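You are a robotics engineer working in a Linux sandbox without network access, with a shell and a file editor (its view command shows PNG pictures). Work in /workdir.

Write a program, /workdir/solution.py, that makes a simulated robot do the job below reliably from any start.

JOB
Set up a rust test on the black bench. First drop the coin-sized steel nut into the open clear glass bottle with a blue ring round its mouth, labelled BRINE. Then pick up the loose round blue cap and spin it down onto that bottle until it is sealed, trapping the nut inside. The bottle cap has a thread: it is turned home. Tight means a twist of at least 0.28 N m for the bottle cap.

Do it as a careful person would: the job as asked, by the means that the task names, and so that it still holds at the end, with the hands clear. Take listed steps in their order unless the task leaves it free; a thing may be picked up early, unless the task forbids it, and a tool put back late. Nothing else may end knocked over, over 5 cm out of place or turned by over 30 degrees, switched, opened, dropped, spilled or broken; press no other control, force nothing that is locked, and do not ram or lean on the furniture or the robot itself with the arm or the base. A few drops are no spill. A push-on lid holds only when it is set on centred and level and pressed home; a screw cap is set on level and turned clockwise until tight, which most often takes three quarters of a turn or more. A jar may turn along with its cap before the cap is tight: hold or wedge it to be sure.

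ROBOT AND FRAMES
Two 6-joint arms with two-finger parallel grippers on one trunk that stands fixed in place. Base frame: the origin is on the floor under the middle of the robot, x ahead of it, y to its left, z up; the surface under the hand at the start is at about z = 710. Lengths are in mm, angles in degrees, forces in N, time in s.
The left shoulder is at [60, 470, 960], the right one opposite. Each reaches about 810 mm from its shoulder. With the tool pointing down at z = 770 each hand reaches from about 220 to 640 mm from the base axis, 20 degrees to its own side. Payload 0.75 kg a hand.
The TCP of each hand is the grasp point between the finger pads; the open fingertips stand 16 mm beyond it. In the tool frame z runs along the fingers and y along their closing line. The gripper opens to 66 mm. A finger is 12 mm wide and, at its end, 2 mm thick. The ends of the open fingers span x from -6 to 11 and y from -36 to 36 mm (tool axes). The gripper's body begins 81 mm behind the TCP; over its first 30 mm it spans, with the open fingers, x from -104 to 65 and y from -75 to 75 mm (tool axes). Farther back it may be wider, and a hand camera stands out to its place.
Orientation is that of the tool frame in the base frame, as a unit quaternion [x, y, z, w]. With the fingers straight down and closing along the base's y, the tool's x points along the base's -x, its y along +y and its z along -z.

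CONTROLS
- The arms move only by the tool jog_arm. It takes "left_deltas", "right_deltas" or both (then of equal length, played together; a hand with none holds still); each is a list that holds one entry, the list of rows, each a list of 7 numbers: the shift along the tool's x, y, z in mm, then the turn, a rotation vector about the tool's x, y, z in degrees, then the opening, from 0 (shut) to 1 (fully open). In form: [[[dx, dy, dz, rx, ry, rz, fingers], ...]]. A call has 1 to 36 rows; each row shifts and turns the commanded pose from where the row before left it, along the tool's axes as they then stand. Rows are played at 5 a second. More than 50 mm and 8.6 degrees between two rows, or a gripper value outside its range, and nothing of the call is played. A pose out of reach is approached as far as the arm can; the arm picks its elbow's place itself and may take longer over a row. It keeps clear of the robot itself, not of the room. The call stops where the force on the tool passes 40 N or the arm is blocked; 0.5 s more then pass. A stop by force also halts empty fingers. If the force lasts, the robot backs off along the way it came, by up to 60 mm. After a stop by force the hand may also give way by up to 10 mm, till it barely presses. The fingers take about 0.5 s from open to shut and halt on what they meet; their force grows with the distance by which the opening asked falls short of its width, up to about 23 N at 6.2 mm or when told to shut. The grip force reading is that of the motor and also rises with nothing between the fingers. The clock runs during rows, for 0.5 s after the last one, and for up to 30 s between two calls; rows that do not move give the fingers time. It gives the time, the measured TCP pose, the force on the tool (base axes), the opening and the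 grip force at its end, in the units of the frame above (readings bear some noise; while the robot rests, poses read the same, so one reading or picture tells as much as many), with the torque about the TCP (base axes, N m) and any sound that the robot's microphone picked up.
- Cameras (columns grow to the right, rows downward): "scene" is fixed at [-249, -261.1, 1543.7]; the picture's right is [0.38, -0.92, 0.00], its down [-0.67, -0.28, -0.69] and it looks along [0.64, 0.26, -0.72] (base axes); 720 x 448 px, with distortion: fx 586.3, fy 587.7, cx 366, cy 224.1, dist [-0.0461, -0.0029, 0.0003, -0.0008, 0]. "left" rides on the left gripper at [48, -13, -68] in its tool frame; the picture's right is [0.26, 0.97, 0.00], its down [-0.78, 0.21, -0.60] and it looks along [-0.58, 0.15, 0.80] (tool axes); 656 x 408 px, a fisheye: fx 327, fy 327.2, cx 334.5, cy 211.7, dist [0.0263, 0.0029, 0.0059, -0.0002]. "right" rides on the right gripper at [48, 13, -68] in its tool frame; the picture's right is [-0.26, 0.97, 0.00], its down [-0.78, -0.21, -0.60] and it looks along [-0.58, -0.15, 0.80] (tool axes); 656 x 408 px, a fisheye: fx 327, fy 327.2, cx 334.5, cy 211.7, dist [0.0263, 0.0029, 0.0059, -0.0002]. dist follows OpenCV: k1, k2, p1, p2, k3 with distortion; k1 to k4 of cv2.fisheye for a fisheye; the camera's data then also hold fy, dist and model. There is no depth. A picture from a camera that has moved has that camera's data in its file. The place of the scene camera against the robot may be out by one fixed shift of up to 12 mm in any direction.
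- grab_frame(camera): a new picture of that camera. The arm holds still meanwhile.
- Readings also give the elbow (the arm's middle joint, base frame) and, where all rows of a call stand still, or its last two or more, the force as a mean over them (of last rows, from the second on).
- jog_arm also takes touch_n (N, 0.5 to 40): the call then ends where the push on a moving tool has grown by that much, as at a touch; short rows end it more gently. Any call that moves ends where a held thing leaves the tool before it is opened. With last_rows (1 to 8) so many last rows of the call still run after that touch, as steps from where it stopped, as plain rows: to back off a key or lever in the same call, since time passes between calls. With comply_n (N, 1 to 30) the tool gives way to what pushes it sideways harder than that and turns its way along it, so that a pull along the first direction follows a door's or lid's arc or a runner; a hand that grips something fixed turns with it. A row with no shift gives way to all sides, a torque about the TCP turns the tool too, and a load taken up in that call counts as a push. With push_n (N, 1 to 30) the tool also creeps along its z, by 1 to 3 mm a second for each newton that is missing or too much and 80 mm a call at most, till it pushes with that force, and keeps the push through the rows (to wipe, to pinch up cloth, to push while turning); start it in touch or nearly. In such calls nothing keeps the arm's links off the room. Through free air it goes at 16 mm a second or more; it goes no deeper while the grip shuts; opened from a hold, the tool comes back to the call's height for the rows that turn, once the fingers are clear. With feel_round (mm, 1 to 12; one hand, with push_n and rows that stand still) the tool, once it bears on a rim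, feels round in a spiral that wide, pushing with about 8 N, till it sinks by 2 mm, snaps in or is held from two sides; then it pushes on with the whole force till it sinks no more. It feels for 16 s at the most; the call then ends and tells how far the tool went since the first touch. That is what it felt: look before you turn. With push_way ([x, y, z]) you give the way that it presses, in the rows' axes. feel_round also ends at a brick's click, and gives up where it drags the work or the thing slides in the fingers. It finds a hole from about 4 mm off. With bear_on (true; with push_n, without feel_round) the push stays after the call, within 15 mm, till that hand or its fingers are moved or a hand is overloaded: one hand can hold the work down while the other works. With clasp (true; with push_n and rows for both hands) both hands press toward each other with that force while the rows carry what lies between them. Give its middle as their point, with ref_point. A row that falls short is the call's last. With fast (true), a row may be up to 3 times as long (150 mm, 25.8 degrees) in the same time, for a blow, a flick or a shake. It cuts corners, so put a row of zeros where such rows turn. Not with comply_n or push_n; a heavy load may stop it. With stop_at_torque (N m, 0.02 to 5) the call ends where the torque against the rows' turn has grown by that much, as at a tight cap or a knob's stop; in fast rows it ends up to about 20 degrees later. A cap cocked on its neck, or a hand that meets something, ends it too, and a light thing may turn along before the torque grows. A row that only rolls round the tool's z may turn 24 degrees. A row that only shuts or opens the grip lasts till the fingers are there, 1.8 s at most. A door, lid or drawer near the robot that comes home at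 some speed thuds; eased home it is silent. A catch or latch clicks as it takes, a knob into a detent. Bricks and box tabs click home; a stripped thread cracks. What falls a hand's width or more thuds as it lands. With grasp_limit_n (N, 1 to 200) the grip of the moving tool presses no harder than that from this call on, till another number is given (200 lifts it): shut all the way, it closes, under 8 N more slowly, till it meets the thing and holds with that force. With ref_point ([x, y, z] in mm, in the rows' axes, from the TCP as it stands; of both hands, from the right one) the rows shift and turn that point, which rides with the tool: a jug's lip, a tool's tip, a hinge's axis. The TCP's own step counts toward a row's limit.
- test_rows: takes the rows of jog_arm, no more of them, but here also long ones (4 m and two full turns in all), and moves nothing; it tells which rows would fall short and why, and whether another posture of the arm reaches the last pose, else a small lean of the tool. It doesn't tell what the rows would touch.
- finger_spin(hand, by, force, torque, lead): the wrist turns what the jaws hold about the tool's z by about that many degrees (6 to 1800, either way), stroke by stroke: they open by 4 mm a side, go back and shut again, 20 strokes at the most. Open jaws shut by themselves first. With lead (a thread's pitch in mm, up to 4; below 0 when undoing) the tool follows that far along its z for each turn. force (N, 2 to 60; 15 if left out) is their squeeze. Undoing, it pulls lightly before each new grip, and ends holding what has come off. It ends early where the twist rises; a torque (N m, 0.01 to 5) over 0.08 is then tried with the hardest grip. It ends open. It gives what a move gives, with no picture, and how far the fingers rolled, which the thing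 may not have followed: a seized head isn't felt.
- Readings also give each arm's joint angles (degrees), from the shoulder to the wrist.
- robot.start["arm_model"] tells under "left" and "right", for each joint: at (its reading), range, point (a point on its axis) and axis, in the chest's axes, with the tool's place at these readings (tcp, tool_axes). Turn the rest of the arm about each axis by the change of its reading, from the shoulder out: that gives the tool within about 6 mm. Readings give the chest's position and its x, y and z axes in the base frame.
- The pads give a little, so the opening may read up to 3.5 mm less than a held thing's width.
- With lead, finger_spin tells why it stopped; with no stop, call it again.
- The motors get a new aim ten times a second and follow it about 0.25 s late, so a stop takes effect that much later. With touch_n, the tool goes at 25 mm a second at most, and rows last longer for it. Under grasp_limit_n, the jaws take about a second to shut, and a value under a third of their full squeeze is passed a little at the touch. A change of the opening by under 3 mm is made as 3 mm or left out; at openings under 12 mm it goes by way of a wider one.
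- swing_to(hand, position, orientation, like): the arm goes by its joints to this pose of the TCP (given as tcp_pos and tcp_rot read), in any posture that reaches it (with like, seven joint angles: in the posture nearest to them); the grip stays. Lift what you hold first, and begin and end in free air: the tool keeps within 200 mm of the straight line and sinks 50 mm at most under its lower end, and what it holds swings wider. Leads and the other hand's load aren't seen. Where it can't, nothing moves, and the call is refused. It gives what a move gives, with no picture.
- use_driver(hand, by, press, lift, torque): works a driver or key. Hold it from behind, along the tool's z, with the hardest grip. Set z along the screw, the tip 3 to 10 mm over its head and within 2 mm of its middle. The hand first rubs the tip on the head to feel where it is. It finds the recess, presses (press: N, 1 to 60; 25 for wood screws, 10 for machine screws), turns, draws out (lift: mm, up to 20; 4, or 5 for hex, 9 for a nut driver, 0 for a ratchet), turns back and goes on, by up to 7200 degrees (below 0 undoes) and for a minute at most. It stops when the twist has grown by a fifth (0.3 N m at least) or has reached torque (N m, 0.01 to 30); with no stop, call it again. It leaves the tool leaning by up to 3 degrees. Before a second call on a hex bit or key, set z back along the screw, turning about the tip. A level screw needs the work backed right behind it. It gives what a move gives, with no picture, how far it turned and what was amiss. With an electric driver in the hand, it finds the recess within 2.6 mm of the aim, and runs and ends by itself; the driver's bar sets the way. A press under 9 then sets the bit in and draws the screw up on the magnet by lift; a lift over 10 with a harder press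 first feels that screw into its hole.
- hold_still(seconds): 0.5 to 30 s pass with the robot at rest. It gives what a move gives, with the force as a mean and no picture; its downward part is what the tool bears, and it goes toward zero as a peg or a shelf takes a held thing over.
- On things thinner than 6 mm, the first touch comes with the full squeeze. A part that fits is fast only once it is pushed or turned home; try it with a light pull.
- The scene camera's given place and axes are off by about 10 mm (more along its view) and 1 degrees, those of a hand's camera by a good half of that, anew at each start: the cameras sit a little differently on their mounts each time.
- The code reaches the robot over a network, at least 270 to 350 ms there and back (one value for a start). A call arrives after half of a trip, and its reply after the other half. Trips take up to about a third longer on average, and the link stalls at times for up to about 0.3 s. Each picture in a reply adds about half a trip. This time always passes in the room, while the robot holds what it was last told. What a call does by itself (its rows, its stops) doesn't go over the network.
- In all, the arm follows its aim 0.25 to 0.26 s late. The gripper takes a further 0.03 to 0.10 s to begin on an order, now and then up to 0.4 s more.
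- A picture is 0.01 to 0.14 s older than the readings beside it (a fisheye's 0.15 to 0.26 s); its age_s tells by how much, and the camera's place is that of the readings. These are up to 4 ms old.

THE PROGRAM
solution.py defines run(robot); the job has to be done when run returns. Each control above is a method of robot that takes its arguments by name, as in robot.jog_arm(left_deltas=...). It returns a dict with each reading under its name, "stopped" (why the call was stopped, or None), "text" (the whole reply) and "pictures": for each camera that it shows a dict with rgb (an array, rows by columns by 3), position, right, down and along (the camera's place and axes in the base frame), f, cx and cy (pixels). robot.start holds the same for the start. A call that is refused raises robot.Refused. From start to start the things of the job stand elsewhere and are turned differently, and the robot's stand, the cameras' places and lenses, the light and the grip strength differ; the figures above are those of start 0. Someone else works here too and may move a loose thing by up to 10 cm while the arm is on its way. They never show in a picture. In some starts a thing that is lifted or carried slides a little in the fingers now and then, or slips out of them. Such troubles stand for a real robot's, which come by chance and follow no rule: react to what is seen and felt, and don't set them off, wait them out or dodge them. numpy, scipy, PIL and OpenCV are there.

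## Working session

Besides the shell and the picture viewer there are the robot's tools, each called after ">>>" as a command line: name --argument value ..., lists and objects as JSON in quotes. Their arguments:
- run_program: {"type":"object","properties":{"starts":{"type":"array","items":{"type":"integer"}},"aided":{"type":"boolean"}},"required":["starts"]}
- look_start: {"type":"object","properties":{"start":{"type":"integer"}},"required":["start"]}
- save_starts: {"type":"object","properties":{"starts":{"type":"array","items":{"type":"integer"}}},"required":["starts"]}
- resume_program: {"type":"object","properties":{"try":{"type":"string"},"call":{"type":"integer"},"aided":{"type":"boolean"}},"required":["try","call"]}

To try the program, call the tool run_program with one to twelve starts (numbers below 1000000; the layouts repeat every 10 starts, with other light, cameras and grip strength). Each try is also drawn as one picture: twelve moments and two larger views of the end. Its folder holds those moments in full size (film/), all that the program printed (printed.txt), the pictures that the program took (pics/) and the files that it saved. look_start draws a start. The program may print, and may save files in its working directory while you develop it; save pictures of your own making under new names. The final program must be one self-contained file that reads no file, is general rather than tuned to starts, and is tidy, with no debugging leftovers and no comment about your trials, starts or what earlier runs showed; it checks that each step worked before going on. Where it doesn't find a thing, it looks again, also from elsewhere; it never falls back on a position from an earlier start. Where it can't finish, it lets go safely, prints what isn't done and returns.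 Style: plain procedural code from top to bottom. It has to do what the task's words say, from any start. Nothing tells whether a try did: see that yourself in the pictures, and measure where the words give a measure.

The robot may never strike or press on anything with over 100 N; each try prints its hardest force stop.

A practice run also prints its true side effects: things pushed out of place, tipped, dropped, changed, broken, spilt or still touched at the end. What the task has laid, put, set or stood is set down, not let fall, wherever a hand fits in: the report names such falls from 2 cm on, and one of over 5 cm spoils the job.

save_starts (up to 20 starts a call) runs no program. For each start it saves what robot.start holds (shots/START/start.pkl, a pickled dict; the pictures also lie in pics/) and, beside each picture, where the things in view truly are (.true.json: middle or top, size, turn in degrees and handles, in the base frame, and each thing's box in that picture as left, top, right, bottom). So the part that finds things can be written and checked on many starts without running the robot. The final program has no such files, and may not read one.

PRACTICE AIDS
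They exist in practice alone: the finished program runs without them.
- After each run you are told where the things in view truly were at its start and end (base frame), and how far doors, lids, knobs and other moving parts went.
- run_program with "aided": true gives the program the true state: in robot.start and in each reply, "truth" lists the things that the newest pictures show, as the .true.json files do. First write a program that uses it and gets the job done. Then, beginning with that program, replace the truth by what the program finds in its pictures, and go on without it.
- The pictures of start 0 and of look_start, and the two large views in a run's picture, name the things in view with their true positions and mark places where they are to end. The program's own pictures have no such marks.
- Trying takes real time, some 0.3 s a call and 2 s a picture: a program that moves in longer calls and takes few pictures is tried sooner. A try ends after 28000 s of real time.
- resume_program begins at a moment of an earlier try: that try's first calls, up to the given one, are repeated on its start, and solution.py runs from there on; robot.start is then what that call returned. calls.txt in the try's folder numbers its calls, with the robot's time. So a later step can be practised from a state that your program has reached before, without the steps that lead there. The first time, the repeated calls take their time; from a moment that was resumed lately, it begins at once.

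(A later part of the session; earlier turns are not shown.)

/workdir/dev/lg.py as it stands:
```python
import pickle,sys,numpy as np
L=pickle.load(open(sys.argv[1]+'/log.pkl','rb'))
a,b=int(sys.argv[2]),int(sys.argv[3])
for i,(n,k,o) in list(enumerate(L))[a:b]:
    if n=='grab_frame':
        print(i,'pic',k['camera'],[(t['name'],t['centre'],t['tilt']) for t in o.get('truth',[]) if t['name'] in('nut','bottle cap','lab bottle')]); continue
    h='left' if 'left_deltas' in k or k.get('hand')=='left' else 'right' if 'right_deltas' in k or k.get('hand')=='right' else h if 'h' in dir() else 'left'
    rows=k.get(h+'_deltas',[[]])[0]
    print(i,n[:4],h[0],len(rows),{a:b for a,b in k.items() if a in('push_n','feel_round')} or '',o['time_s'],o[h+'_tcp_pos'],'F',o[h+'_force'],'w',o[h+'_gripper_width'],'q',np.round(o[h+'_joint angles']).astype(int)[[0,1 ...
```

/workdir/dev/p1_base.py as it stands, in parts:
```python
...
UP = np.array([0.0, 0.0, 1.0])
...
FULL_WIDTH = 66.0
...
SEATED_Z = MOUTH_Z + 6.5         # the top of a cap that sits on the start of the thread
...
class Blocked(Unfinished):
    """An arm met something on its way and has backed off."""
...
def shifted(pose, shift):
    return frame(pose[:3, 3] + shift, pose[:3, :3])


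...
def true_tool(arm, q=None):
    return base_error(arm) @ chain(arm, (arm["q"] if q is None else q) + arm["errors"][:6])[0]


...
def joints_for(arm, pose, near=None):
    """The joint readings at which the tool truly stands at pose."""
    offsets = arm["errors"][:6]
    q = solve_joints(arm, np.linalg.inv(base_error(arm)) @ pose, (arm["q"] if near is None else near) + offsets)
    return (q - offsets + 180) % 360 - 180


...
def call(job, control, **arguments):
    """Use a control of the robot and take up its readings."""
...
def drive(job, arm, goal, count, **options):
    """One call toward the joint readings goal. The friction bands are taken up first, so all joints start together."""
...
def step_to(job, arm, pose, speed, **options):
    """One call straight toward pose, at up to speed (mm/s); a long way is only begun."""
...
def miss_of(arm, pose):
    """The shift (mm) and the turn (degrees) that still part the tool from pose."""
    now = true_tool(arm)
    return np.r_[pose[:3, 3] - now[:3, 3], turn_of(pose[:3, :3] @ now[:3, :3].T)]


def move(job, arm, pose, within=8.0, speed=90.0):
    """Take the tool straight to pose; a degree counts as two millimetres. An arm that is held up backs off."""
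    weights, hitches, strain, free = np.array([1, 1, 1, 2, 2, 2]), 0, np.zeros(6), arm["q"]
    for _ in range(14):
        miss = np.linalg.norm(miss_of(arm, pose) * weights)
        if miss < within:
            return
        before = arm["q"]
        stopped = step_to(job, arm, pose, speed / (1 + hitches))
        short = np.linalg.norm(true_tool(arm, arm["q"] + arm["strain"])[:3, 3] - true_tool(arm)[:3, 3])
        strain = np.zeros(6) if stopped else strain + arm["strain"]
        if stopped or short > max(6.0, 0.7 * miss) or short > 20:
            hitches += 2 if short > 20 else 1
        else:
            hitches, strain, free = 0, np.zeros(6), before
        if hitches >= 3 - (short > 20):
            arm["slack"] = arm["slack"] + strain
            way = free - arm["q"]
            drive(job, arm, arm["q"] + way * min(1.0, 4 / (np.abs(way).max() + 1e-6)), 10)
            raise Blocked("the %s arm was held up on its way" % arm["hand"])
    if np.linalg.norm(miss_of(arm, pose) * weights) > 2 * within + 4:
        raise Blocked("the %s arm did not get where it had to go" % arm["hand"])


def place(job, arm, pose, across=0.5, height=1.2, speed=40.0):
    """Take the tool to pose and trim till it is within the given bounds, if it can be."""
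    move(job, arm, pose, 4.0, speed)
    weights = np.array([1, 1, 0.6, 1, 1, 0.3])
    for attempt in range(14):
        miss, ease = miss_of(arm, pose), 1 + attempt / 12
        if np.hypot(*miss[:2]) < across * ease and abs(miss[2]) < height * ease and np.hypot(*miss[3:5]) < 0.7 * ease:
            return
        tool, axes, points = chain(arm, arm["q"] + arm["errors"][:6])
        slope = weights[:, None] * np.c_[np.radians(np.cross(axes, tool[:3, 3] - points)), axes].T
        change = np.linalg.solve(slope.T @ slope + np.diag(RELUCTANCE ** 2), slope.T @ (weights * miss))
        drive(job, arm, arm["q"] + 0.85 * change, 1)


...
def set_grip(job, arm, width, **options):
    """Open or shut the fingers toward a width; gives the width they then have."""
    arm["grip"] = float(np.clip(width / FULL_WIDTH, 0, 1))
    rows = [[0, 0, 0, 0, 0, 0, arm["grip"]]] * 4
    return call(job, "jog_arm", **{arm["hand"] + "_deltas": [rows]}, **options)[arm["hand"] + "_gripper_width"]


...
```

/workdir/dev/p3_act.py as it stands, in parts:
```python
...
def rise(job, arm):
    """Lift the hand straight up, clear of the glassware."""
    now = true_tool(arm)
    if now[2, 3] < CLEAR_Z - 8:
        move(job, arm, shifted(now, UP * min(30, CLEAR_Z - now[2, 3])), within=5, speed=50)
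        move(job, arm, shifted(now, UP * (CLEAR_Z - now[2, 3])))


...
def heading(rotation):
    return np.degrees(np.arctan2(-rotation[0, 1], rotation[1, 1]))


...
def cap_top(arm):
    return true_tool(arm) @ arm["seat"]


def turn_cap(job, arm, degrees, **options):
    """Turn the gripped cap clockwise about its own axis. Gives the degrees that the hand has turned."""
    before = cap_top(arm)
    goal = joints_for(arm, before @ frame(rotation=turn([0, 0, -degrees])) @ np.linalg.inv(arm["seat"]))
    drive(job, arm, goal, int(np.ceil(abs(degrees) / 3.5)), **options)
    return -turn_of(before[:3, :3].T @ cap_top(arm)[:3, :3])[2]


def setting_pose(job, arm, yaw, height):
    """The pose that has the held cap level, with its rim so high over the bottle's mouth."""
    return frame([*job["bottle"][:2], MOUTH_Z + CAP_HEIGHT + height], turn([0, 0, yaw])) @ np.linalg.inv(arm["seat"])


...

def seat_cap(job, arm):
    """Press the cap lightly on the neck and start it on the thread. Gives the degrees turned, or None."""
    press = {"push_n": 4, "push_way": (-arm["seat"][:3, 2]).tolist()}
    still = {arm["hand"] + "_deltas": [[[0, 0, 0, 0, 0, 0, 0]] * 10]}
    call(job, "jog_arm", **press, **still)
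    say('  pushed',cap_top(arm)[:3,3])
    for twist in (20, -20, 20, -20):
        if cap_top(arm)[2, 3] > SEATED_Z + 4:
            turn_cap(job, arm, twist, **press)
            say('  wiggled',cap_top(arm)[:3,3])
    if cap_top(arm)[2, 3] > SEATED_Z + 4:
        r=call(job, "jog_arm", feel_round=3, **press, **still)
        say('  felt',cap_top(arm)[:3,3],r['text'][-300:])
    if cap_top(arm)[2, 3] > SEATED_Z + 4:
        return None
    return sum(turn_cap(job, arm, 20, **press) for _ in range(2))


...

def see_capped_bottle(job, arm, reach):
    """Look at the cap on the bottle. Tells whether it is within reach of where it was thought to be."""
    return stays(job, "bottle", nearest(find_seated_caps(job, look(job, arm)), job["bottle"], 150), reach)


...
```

```bash
cd /workdir; cut -c1-260 runs/018_start4/notes.txt; python3 dev/lg.py runs/018_start4 15 60 | cut -c1-220
```

```text
plan cap (np.float64(8.563835335975082), 'left', np.int64(50), 0, np.True_)
   held [ 0.13  0.08  0.   -0.   -0.   20.82 14.19] 0.7916666666666666 349
   held [ 0.2   0.25 -0.75 -0.2  -0.65 20.82 14.19] 0.75 294
  bring False [ 0.2   0.25 -0.75] [-0.2  -0.65 -0.  ] [297.53   2.54 834.75  -0.    -0.    20.66   1.49] [297.3    0.45 895.81]
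   held [-0.52 -0.1   0.02 -0.01 -1.63 20.82 14.19] 0.4583333333333333 191
  bring True [-0.32  0.14 -0.74] [-0.21 -2.28  0.  ] [297.6    2.44 834.75  -0.    -0.    20.66   1.49] [297.24   3.02 868.48]
MARK over call 40
  pushed [299.09  -0.9  864.82]
  wiggled [296.35  -2.13 864.7 ]
  wiggled [298.13  -1.11 864.74]
  wiggled [296.5   -0.43 864.32]
  wiggled [296.53   0.94 861.99]
  felt [296.62   0.63 854.77] 3.2, 0.0, 112.0, 4.7, 84.5, 30.1]
right_elbow: [51.0, -475.0, 1266.0]
left joints allow a turn about the tool's z of: [200.0, -140.0]
the left tool went since the first touch: [-0.6, 0.5, -0.7]
chest position: [-0.0, -0.0, 960.0]
chest axes: [[1.0, 0.0, 0.0002], [0.0, 1.0, 0.0], [-0.0002, 0.0, 1.0]]
  seated 40.02252933054957 [297.25   2.1  854.6 ]
FAIL Blocked('the left arm was held up on its way') Traceback (most recent call last):
  File "<string>", line 25, in rest
  File "p3_act", line 476, in set_cap_on
  File "p3_act", line 448, in open_and_rise
  File "p3_act", line 20, in rise
  File "p1_base", line 249, in move
<run_path>.Blocked: the left arm was held up on its way

TRUTH end t=438 ('nut', ([295.0, 6.0, 718.0], 49.0, 0, [714.0, 722.0])) ('bottle cap', ([292.0, -2.0, 848.0], 162.0, 0, [840.0, 856.0])) ('lab bottle', ([292.0, -2.0, 780.0], 113.0, 0, [710.0, 850.0]))
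15 hold l 0  332.2 [297.9, 118.7, 755.1] F [-1.2, -0.3, 4.8] w 58.0 q [55, 34, 103, 4, 42, 104] 
16 pic left [('nut', [292.0, 6.0, 718.0], 0), ('lab bottle', [291.0, -2.0, 780.0], 0), ('bottle cap', [300.0, 120.0, 718.0], 0)]
17 jog_ l 8  335.8 [298.3, 117.8, 738.1] F [-2.3, 1.8, 5.3] w 58.0 q [55, 36, 103, 4, 39, 104] 
18 jog_ l 7  338.1 [298.7, 119.3, 728.0] F [-7.4, 7.6, 6.7] w 58.0 q [54, 38, 103, 5, 38, 104] 
19 jog_ l 3  339.5 [300.5, 117.6, 728.7] F [-4.5, 4.4, -0.1] w 58.0 q [54, 38, 103, 4, 38, 104] 
20 jog_ l 3  341.0 [299.8, 116.2, 729.1] F [-2.5, 0.8, -1.7] w 58.0 q [54, 38, 103, 5, 38, 103] 
21 jog_ l 3  342.5 [300.5, 116.9, 729.0] F [3.0, -2.3, -2.9] w 58.0 q [54, 38, 103, 5, 38, 103] 
22 jog_ l 3  343.9 [299.8, 117.6, 729.1] F [0.1, -0.7, -3.5] w 58.0 q [54, 38, 103, 5, 38, 103] 
23 hold l 0  345.4 [299.8, 117.6, 729.2] F [1.2, -1.0, -2.3] w 58.0 q [54, 38, 103, 5, 38, 103] 
24 pic left [('nut', [292.0, 6.0, 718.0], 0), ('lab bottle', [291.0, -2.0, 780.0], 0), ('bottle cap', [300.0, 120.0, 718.0], 0)]
25 jog_ l 4  348.4 [299.1, 117.7, 729.5] F [0.4, -0.4, -0.4] w 40.3 q [54, 38, 103, 5, 38, 103] 
26 hold l 0  349.8 [299.1, 117.6, 729.6] F [0.7, 0.1, -0.7] w 40.3 q [54, 38, 103, 5, 38, 103] 
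27 pic left [('nut', [292.0, 6.0, 718.0], 0), ('lab bottle', [291.0, -2.0, 780.0], 0), ('bottle cap', [300.0, 120.0, 718.0], 0)]
28 jog_ l 8  353.4 [296.8, 119.3, 752.9] F [5.4, -8.6, -9.1] w 40.3 q [54, 34, 103, 5, 42, 103] 
29 jog_ l 7  355.6 [297.2, 118.6, 758.0] F [-0.9, -0.5, -9.2] w 40.3 q [54, 34, 103, 5, 43, 103] 
30 jog_ l 15  359.5 [295.6, 117.2, 899.3] F [0.1, 0.4, -8.5] w 40.3 q [54, 18, 98, 4, 63, 104] 
31 jog_ l 20  364.4 [288.7, -4.6, 907.3] F [-8.7, 19.4, -2.2] w 39.7 q [63, 36, 65, 4, 77, 33] 
32 jog_ l 7  366.6 [286.5, -6.2, 901.6] F [-5.2, 11.1, 1.6] w 39.7 q [63, 37, 64, 4, 77, 32] 
33 hold l 0  368.1 [286.4, -6.3, 901.4] F [-5.7, 11.3, 0.9] w 39.7 q [63, 37, 64, 4, 77, 32] 
34 pic left [('nut', [292.0, 6.0, 718.0], 0), ('lab bottle', [291.0, -2.0, 780.0], 0), ('bottle cap', [291.0, -4.0, 889.0], 0)]
35 jog_ l 11  372.4 [284.3, -4.6, 875.9] F [1.2, -2.9, 5.9] w 39.7 q [63, 39, 66, 4, 74, 32] 
36 jog_ l 3  373.8 [285.3, -3.9, 874.2] F [-0.9, -0.4, 3.0] w 39.7 q [63, 39, 67, 4, 74, 32] 
37 jog_ l 3  375.3 [286.8, -3.6, 873.9] F [4.0, -9.3, 0.6] w 39.7 q [63, 39, 67, 4, 74, 33] 
38 jog_ l 3  376.8 [287.0, -4.1, 873.9] F [2.6, -4.4, -0.5] w 39.7 q [63, 39, 67, 4, 74, 33] 
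39 hold l 0  378.3 [287.0, -4.1, 873.9] F [3.0, -5.9, -0.1] w 39.7 q [63, 39, 67, 4, 74, 33] 
40 pic left [('nut', [292.0, 6.0, 718.0], 0), ('lab bottle', [291.0, -2.0, 780.0], 0), ('bottle cap', [291.0, -2.0, 862.0], 1)]
41 jog_ l 10 {'push_n': 4} 382.7 [289.0, -7.9, 870.4] F [5.2, -9.8, 11.8] w 39.7 q [63, 39, 68, 4, 71, 33] 
42 jog_ l 8 {'push_n': 4} 385.2 [285.9, -9.0, 870.2] F [-5.2, 8.6, 6.3] w 39.7 q [64, 39, 67, 4, 72, 13] 
43 jog_ l 8 {'push_n': 4} 387.6 [288.0, -8.1, 870.3] F [8.3, -14.3, 10.7] w 39.7 q [63, 39, 68, 4, 72, 32] 
44 jog_ l 8 {'push_n': 4} 390.1 [286.0, -7.3, 869.7] F [-7.8, 15.6, 7.6] w 39.7 q [64, 39, 67, 3, 72, 13] 
45 jog_ l 8 {'push_n': 4} 392.6 [286.4, -6.1, 867.5] F [1.8, -3.4, 5.4] w 39.7 q [63, 39, 68, 4, 71, 32] 
46 jog_ l 10 {'feel_round': 3, 'push_n': 4} 410.4 [286.7, -6.4, 860.4] F [5.3, -15.5, 12.2] w 39.7 q [63, 39, 69, 4, 69, 32] 
47 jog_ l 8 {'push_n': 4} 412.9 [288.2, -4.6, 860.2] F [-2.5, 3.7, 8.3] w 39.7 q [63, 39, 69, 4, 70, 13] 
48 jog_ l 8 {'push_n': 4} 415.4 [286.7, -4.6, 859.9] F [0.3, -4.0, 6.4] w 39.7 q [63, 39, 70, 3, 70, -7] 
49 jog_ l 4  417.2 [287.8, -2.5, 858.4] F [0.4, -1.1, 3.6] w 57.5 q [63, 39, 70, 2, 70, -7] 
50 jog_ l 8  419.7 [286.1, 1.3, 867.3] F [-0.8, 1.5, -7.4] w 57.5 q [63, 39, 68, 2, 74, -7] 
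51 jog_ l 12  422.9 [287.3, -1.6, 857.7] F [9.6, -19.1, -2.2] w 57.5 q [63, 39, 70, 2, 70, -7] 
52 jog_ l 4  424.6 [287.7, -1.3, 858.0] F [6.7, -14.7, -3.9] w 65.5 q [63, 39, 70, 2, 70, -7] 
53 jog_ l 8  427.1 [287.3, -1.0, 884.2] F [-0.1, -0.7, -8.0] w 65.5 q [63, 38, 68, 2, 74, -7] 
54 jog_ l 8  429.6 [287.5, -1.5, 899.2] F [0.2, -1.0, -7.3] w 65.5 q [63, 37, 66, 2, 76, -7] 
55 jog_ l 30  436.4 [294.6, 292.6, 1015.9] F [10.3, -8.2, 3.0] w 65.5 q [33, -13, 113, 6, 78, 32] 
56 jog_ r 4  438.1 [286.5, -314.7, 1021.2] F [0.7, 0.7, 0.4] w 65.9 q [31, -13, 112, 5, 84, 30] 
57 pic scene [('lab bottle', [292.0, -2.0, 780.0], 0), ('bottle cap', [292.0, -2.0, 848.0], 0)]
```

```bash
cd /workdir; python3 - <<'E'
s=open('dev/p3_act.py').read()
old=s[s.index('def seat_cap'):s.index('def see_capped_bottle')]
new='''def on_rim(arm):
    return cap_top(arm)[2, 3] > SEATED_Z + 3.5


def seat_cap(job, arm):
    """Press the cap lightly on the neck and start it on the thread. Gives the degrees turned, or None."""
    yaw = heading(cap_top(arm)[:3, :3])
    place(job, arm, setting_pose(job, arm, yaw, 0.5), 0.35, 1.0, 15)
    say('  touch',cap_top(arm)[:3,3])
    step_to(job, arm, setting_pose(job, arm, yaw, -12), 12)
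    say('  pushed',cap_top(arm)[:3,3],job['reading'][arm['hand']+'_force'])
    for twist in (20, -20):
        if on_rim(arm):
            turn_cap(job, arm, twist)
            say('  wiggled',cap_top(arm)[:3,3],job['reading'][arm['hand']+'_force'])
    if on_rim(arm):
        r=call(job, "jog_arm", push_n=4, feel_round=3, push_way=(-arm["seat"][:3, 2]).tolist(),
             **{arm["hand"] + "_deltas": [[[0, 0, 0, 0, 0, 0, 0]] * 10]})
        say('  felt',cap_top(arm)[:3,3],r['stopped'],job['reading'][arm['hand']+'_force'])
    else:
        step_to(job, arm, shifted(true_tool(arm), -UP * 8), 12)
        say('  pressed',cap_top(arm)[:3,3],job['reading'][arm['hand']+'_force'])
    turned = None if on_rim(arm) else turn_cap(job, arm, 20) + turn_cap(job, arm, 20)
    say('  started',cap_top(arm)[:3,3],job['reading'][arm['hand']+'_force'])
    arm["slack"] = arm["slack"] + joints_for(arm, shifted(true_tool(arm), -UP * 8)) - arm["q"]
    return turned


def open_and_rise(job, arm):
    arm["load"] = None
    set_grip(job, arm, FULL_WIDTH)
    rise(job, arm)


'''
s=s.replace(old,new)
open('dev/p3_act.py','w').write(s)
s=open('dev/p1_base.py').read()
old=s[s.index('def move('):s.index('def place(')]
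new='''def move(job, arm, pose, within=8.0, speed=90.0):
    """Take the tool straight to pose; a degree counts as two millimetres. An arm that is held up backs off."""
    weights, hitches, strain, free = np.array([1, 1, 1, 2, 2, 2]), 0, np.zeros(6), arm["q"]
    for _ in range(14):
        miss = np.linalg.norm(miss_of(arm, pose) * weights)
        if miss < within:
            return
        before, rising = arm["q"], miss_of(arm, pose)[2] > 0.7 * miss
        stopped = step_to(job, arm, pose, speed / (1 + hitches))
        short = np.linalg.norm(true_tool(arm, arm["q"] + arm["strain"])[:3, 3] - true_tool(arm)[:3, 3])
        strain = np.zeros(6) if stopped else strain + arm["strain"]
        if stopped or short > min(20.0, max(6.0, 0.7 * miss)):
            hitches += 3 if short > 20 and not rising else 1
        else:
            hitches, strain, free = 0, np.zeros(6), before
        if hitches >= 3:
            arm["slack"] = arm["slack"] + strain
            way = free - arm["q"]
            drive(job, arm, arm["q"] + way * min(1.0, 4 / (np.abs(way).max() + 1e-6)), 10)
            raise Blocked("the %s arm was held up on its way" % arm["hand"])
    if np.linalg.norm(miss_of(arm, pose) * weights) > 2 * within + 4:
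        raise Blocked("the %s arm did not get where it had to go" % arm["hand"])


'''
s=s.replace(old,new)
open('dev/p1_base.py','w').write(s)
E
sed -n '188,194p' runs/018_start4/calls.txt; head -3 runs/018_start4/calls.txt
```

```text
188 373.8 s jog_arm
189 375.3 s jog_arm
190 376.8 s jog_arm
191 378.3 s hold_still
192 378.7 s grab_frame
193 382.7 s jog_arm
194 385.2 s jog_arm
1 4.3 s jog_arm
2 9.2 s jog_arm
3 11.7 s jog_arm
```

>>> resume_program --try "017_start4" --call 152 --aided true

```text
start 4: the program ran to its end; ended at 740 s after 203 calls; force stops 0; side effects: none; picture: runs/019_start4/film.png
truly, at the start (base frame, mm): nut middle [427.0, -74.0, 714.0], turned -165.0 degrees; lab bottle middle [291.0, -2.0, 780.0], turned 120.0 degrees; bottle cap middle [300.0, 120.0, 718.0], turned -90.0 degrees; marker pen middle [471.0, 147.0, 719.0], turned -176.0 degrees; marker cap middle [476.0, 96.0, 718.0], turned -176.0 degrees; stirrer plate heat dial middle [573.0, 145.0, 760.0], turned to 270.0 degrees (shut 270.0, open 0.0); stirrer plate stir dial middle [573.0, 55.0, 760.0], turned to 0.0 degrees (shut 0.0, open 180.0); conical flask middle [530.0, -70.0, 782.0], turned -90.0 degrees; small lab beaker middle [561.0, 271.0, 748.0], turned -120.0 degrees; medium lab beaker middle [510.0, 360.0, 757.0], turned -80.0 degrees
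truly, at the end (base frame, mm): lab bottle middle [302.0, -8.0, 780.0], turned 137.0 degrees; bottle cap middle [302.0, -8.0, 846.0], turned -58.0 degrees; medium lab beaker middle [510.0, 360.0, 757.0], turned -80.0 degrees; pad of report forms middle [490.0, -340.0, 714.0], turned -85.0 degrees; marker pen middle [471.0, 147.0, 719.0], turned -176.0 degrees; petri dish middle [500.0, -190.0, 717.0], turned -90.0 degrees; small lab beaker middle [561.0, 271.0, 748.0], turned -120.0 degrees; first strip end middle [470.0, 454.0, 711.0], turned to 0.0 degrees (shut 0.0, open 90.0); blue bottle cap middle [660.0, 400.0, 878.0], turned -90.0 degrees; marker cap middle [476.0, 96.0, 718.0], turned -176.0 degrees; second strip end middle [501.0, 469.0, 711.0], turned to 0.0 degrees (shut 0.0, open 90.0); aluminium strip middle [470.0, 504.0, 711.0], turned -90.0 degrees; stirrer plate heat dial middle [573.0, 145.0, 760.0], turned to 270.0 degrees (shut 270.0, open 0.0); conical flask middle [530.0, -70.0, 782.0], turned -90.0 degrees; third strip end middle [538.0, 457.0, 711.0], turned to 0.0 degrees (shut 0.0, open 90.0); lab balance tare button middle [641.0, -350.0, 771.0], slid to -0.0 (shut 0.0, open 2.0)
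truly, parts that move: stirrer plate heat dial turns from 270 (shut) to 0 (open) degrees: 270 at the start, 270 to 270 on the way, 270 at the end; stirrer plate stir dial turns from 0 (shut) to 180 (open) degrees: 0 at the start, 0 to 0 on the way, 0 at the end; first strip end turns from 0 (shut) to 90 (open) degrees: 0 at the start, 0 to 0 on the way, 0 at the end; second strip end turns from 0 (shut) to 90 (open) degrees: 0 at the start, 0 to 0 on the way, 0 at the end; third strip end turns from 0 (shut) to 90 (open) degrees: 0 at the start, 0 to 0 on the way, 0 at the end; lab balance tare button slides from 0 (shut) to 2 (open) mm: -0 at the start, -0 to -0 on the way, -0 at the end
FAIL Blocked('the left arm was held up on its way')
```

```bash
cd /workdir; cut -c1-260 runs/019_start4/notes.txt
```

```text
plan cap (np.float64(8.563835335975082), 'left', np.int64(50), 0, np.True_)
   held [ 0.47 -0.25  0.   -0.   -0.   20.84 14.37] 0.7916666666666666 350
   held [ 0.14  0.21 -0.69 -0.28 -0.54 20.84 14.37] 0.7916666666666666 287
  bring False [ 0.14  0.21 -0.69] [-0.28 -0.54  0.  ] [297.72   2.44 834.75  -0.    -0.    20.66   1.49] [297.58   2.66 894.05]
   held [-0.52 -0.11  0.1  -0.03 -1.21 20.84 14.37] 0.4583333333333333 192
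  bring True [-0.38  0.11 -0.6 ] [-0.31 -1.75  0.  ] [297.64   2.68 834.75  -0.    -0.    20.66   1.49] [297.29   3.   868.85]
MARK over call 45
  touch [297.21   2.96 865.09]
  pushed [298.33   2.98 855.41] [-9.7, 18.0, 0.3]
  pressed [298.45   2.96 855.24] [4.7, -9.6, 16.7]
  started [300.02   2.33 855.17] [8.3, -13.7, 10.3]
  seated 39.08128132530061 [300.02   2.33 855.17]
TRUTH on t=430 ('nut', None) ('bottle cap', ([292.0, -2.0, 848.0], 151.0, 0, [840.0, 856.0])) ('lab bottle', ([292.0, -2.0, 780.0], 118.0, 0, [710.0, 850.0]))
MARK on call 70
turn plan (np.float64(5.68846330479189), 'left', np.int64(60), 0, 240, np.float64(93.24626932528587))
  hold width 52.3
MARK held call 93
  turned 19 twist 0.00 [298.34   2.85 855.  ] None [2.3, -5.4, 0.0]
  turned 40 twist 0.01 [298.03   3.46 854.71] None [4.3, -8.1, -0.6]
  turned 59 twist 0.09 [298.02   3.86 854.51] None [2.2, -4.0, -0.4]
  turned 79 twist 0.05 [298.01   4.07 854.6 ] None [0.6, -0.5, 0.8]
  turned 99 twist 0.03 [298.21   4.47 854.32] None [-0.6, 2.2, -0.3]
  turned 119 twist 0.07 [298.53   4.87 854.06] None [-1.7, 5.1, 0.2]
  turned 139 twist 0.11 [298.83   4.97 853.87] None [-1.4, 3.8, 0.3]
  turned 159 twist 0.10 [298.92   5.28 853.57] None [-6.1, 13.6, -3.1]
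  turned 179 twist 0.14 [299.26   5.18 853.41] None [-9.7, 19.3, -4.9]
  turned 199 twist 0.11 [299.45   5.07 853.11] None [-3.8, 11.1, -2.2]
  turned 219 twist 0.09 [300.39   4.48 853.05] None [2.7, -0.9, 0.0]
  turned 228 twist -0.45 [300.51   4.16 852.98] stopped in row 5 (left hand): the torque grew by the amount asked; the commanded pose is now the measured one [-3.6, 9.9, -0.2]
  turned 232 twist -0.18 [300.91   4.26 852.98] stopped in row 5 (left hand): the torque grew by the amount asked; the commanded pose is now the measured one [6.1, -8.7, 3.9]
  turned 234 twist -0.32 [301.32   3.94 853.  ] stopped in row 5 (left hand): the torque grew by the amount asked; the commanded pose is now the measured one [6.1, -8.3, 2.8]
  turned 235 twist -0.14 [301.62   3.74 853.  ] stopped in row 4 (left hand): the torque grew by the amount asked; the commanded pose is now the measured one [5.5, -8.0, 1.8]
  turned 236 twist -0.24 [301.72   3.72 853.12] stopped in row 4 (left hand): the torque grew by the amount asked; the commanded pose is now the measured one [5.4, -8.9, 3.3]
  turned 237 twist 0.06 [301.62   3.72 853.12] stopped in row 4 (left hand): the torque grew by the amount asked; the commanded pose is now the measured one [4.8, -6.6, 1.4]
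  turned 237 twist -0.01 [301.72   3.72 853.02] stopped in row 3 (left hand): the torque grew by the amount asked; the commanded pose is now the measured one [4.2, -6.3, 1.1]
  turned 237 twist 0.01 [301.73   3.7  853.04] stopped in row 3 (left hand): the torque grew by the amount asked; the commanded pose is now the measured one [3.4, -6.6, 1.4]
  turned 238 twist 0.06 [301.73   3.7  853.04] stopped in row 3 (left hand): the torque grew by the amount asked; the commanded pose is now the measured one [4.7, -6.8, 1.5]
  turned 238 twist 0.08 [301.72   3.82 853.02] stopped in row 3 (left hand): the torque grew by the amount asked; the commanded pose is now the measured one [4.2, -7.7, 1.5]
  turned 238 twist -0.07 [301.44   3.7  852.94] stopped in row 3 (left hand): the torque grew by the amount asked; the commanded pose is now the measured one [5.6, -7.3, 2.6]
stroke 277.27541458687006 0.13980442745087462
  turned 1 twist -0.15 [299.25   4.02 857.01] stopped in row 5 (left hand): the torque grew by the amount asked; the commanded pose is now the measured one [3.6, -5.7, 3.5]
  turned 3 twist -0.43 [300.07   4.2  856.96] stopped in row 5 (left hand): the torque grew by the amount asked; the commanded pose is now the measured one [4.9, -6.3, 2.9]
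  turned 4 twist -0.24 [300.51   4.12 857.  ] stopped in row 5 (left hand): the torque grew by the amount asked; the commanded pose is now the measured one [4.1, -6.7, 1.8]
  turned 5 twist -0.27 [300.33   3.7  857.02] stopped in row 5 (left hand): the torque grew by the amount asked; the commanded pose is now the measured one [2.8, -6.4, 2.1]
  turned 7 twist -0.38 [300.73   3.89 856.94] stopped in row 5 (left hand): the torque grew by the amount asked; the commanded pose is now the measured one [4.7, -6.7, 3.1]
  turned 7 twist -0.28 [301.04   3.78 856.95] stopped in row 5 (left hand): the torque grew by the amount asked; the commanded pose is now the measured one [3.4, -5.2, 2.3]
  turned 8 twist -0.18 [301.05   3.56 856.97] stopped in row 5 (left hand): the torque grew by the amount asked; the commanded pose is now the measured one [2.3, -4.1, 2.5]
  turned 9 twist -0.14 [301.27   3.45 857.1 ] stopped in row 5 (left hand): the torque grew by the amount asked; the commanded pose is now the measured one [4.1, -5.5, 2.3]
  turned 11 twist -0.54 [300.2    2.82 857.21] stopped in row 5 (left hand): the torque grew by the amount asked; the commanded pose is now the measured one [4.8, -8.0, 3.6]
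  turned 12 twist -0.39 [299.7    2.51 857.19] stopped in row 5 (left hand): the torque grew by the amount asked; the commanded pose is now the measured one [3.9, -6.0, 1.5]
  turned 14 twist -0.50 [299.64   1.88 857.43] stopped in row 5 (left hand): the torque grew by the amount asked; the commanded pose is now the measured one [3.3, -4.7, 2.2]
  turned 16 twist -0.39 [298.84   1.77 857.22] stopped in row 5 (left hand): the torque grew by the amount asked; the commanded pose is now the measured one [2.9, -5.0, 3.1]
  turned 17 twist -0.26 [299.04   1.45 857.23] stopped in row 5 (left hand): the torque grew by the amount asked; the commanded pose is now the measured one [4.1, -4.9, 1.7]
  turned 19 twist -0.65 [298.28   0.74 857.35] stopped in row 5 (left hand): the torque grew by the amount asked; the commanded pose is now the measured one [4.3, -4.5, 1.9]
  turned 22 twist -0.58 [297.69   0.13 857.63] stopped in row 5 (left hand): the torque grew by the amount asked; the commanded pose is now the measured one [-1.1, 2.3, -0.5]
  turned 23 twist -0.41 [296.59  -0.9  857.5 ] stopped in row 5 (left hand): the torque grew by the amount asked; the commanded pose is now the measured one [2.6, -6.1, 1.1]
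  turned 25 twist -0.35 [294.03  -1.73 857.39] stopped in row 5 (left hand): the torque grew by the amount asked; the commanded pose is now the measured one [-5.7, 7.9, -2.7]
  turned 33 twist -0.15 [292.41  -2.95 857.81] stopped in row 5 (left hand): the torque grew by the amount asked; the commanded pose is now the measured one [-2.6, 4.5, -2.5]
  turned 42 twist -0.01 [291.92  -2.74 858.1 ] stopped in row 5 (left hand): the torque grew by the amount asked; the commanded pose is now the measured one [2.6, -5.6, 0.8]
  turned 42 twist -0.16 [292.04  -3.56 858.41] stopped in row 4 (left hand): the torque grew by the amount asked; the commanded pose is now the measured one [-3.5, 5.3, -1.2]
  turned 43 twist -0.04 [291.85  -4.99 858.89] stopped in row 5 (left hand): the torque grew by the amount asked; the commanded pose is now the measured one [-1.5, -0.1, -0.6]
  turned 43 twist 0.03 [291.34  -6.57 859.17] stopped in row 4 (left hand): the torque grew by the amount asked; the commanded pose is now the measured one [-2.9, 2.8, -2.5]
  turned 43 twist 0.03 [289.91 -10.21 860.32] stopped in row 4 (left hand): the torque grew by the amount asked; the commanded pose is now the measured one [-4.4, 6.5, -3.3]
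  turned 49 twist 0.04 [289.68 -11.   860.82] stopped in row 5 (left hand): the torque grew by the amount asked; the commanded pose is now the measured one [3.0, -5.7, 1.8]
  turned 69 twist 0.01 [286.45 -12.17 862.16] None [-1.0, -1.0, 1.6]
  turned 89 twist 0.03 [286.17 -11.77 861.98] None [-1.3, -0.8, 3.4]
  turned 109 twist 0.04 [286.45 -12.17 861.96] None [-2.1, 2.5, -0.7]
  turned 129 twist 0.03 [286.88 -12.2  862.5 ] None [-1.6, 0.2, 1.9]
  turned 148 twist 0.05 [286.16 -12.09 862.57] None [0.1, -5.0, 5.6]
  turned 169 twist 0.06 [284.78 -11.35 862.95] None [-0.1, -5.3, 5.3]
  turned 189 twist 0.08 [284.88 -11.16 862.96] None [-1.4, -5.6, 5.6]
  turned 208 twist 0.15 [284.6  -10.96 862.89] None [-3.1, 4.6, 3.9]
  turned 229 twist 0.04 [284.25 -11.25 862.72] None [-2.0, -0.4, 4.5]
  turned 240 twist 0.09 [284.3  -11.27 862.68] None [-3.6, 1.1, 3.5]
stroke 517.0132814662009 0.14576166414266367
FAIL Blocked('the left arm was held up on its way') Traceback (most recent call last):
  File "<string>", line 26, in rest
  File "p3_act", line 574, in screw_cap_down
  File "p3_act", line 537, in stroke
  File "p1_base", line 256, in place
  File "p1_base", line 249, in move
<run_path>.Blocked: the left arm was held up on its way

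TRUTH end t=739 ('nut', None) ('bottle cap', ([302.0, -8.0, 846.0], -58.0, 0, [838.0, 854.0])) ('lab bottle', ([302.0, -8.0, 780.0], 137.0, 0, [710.0, 850.0]))
```

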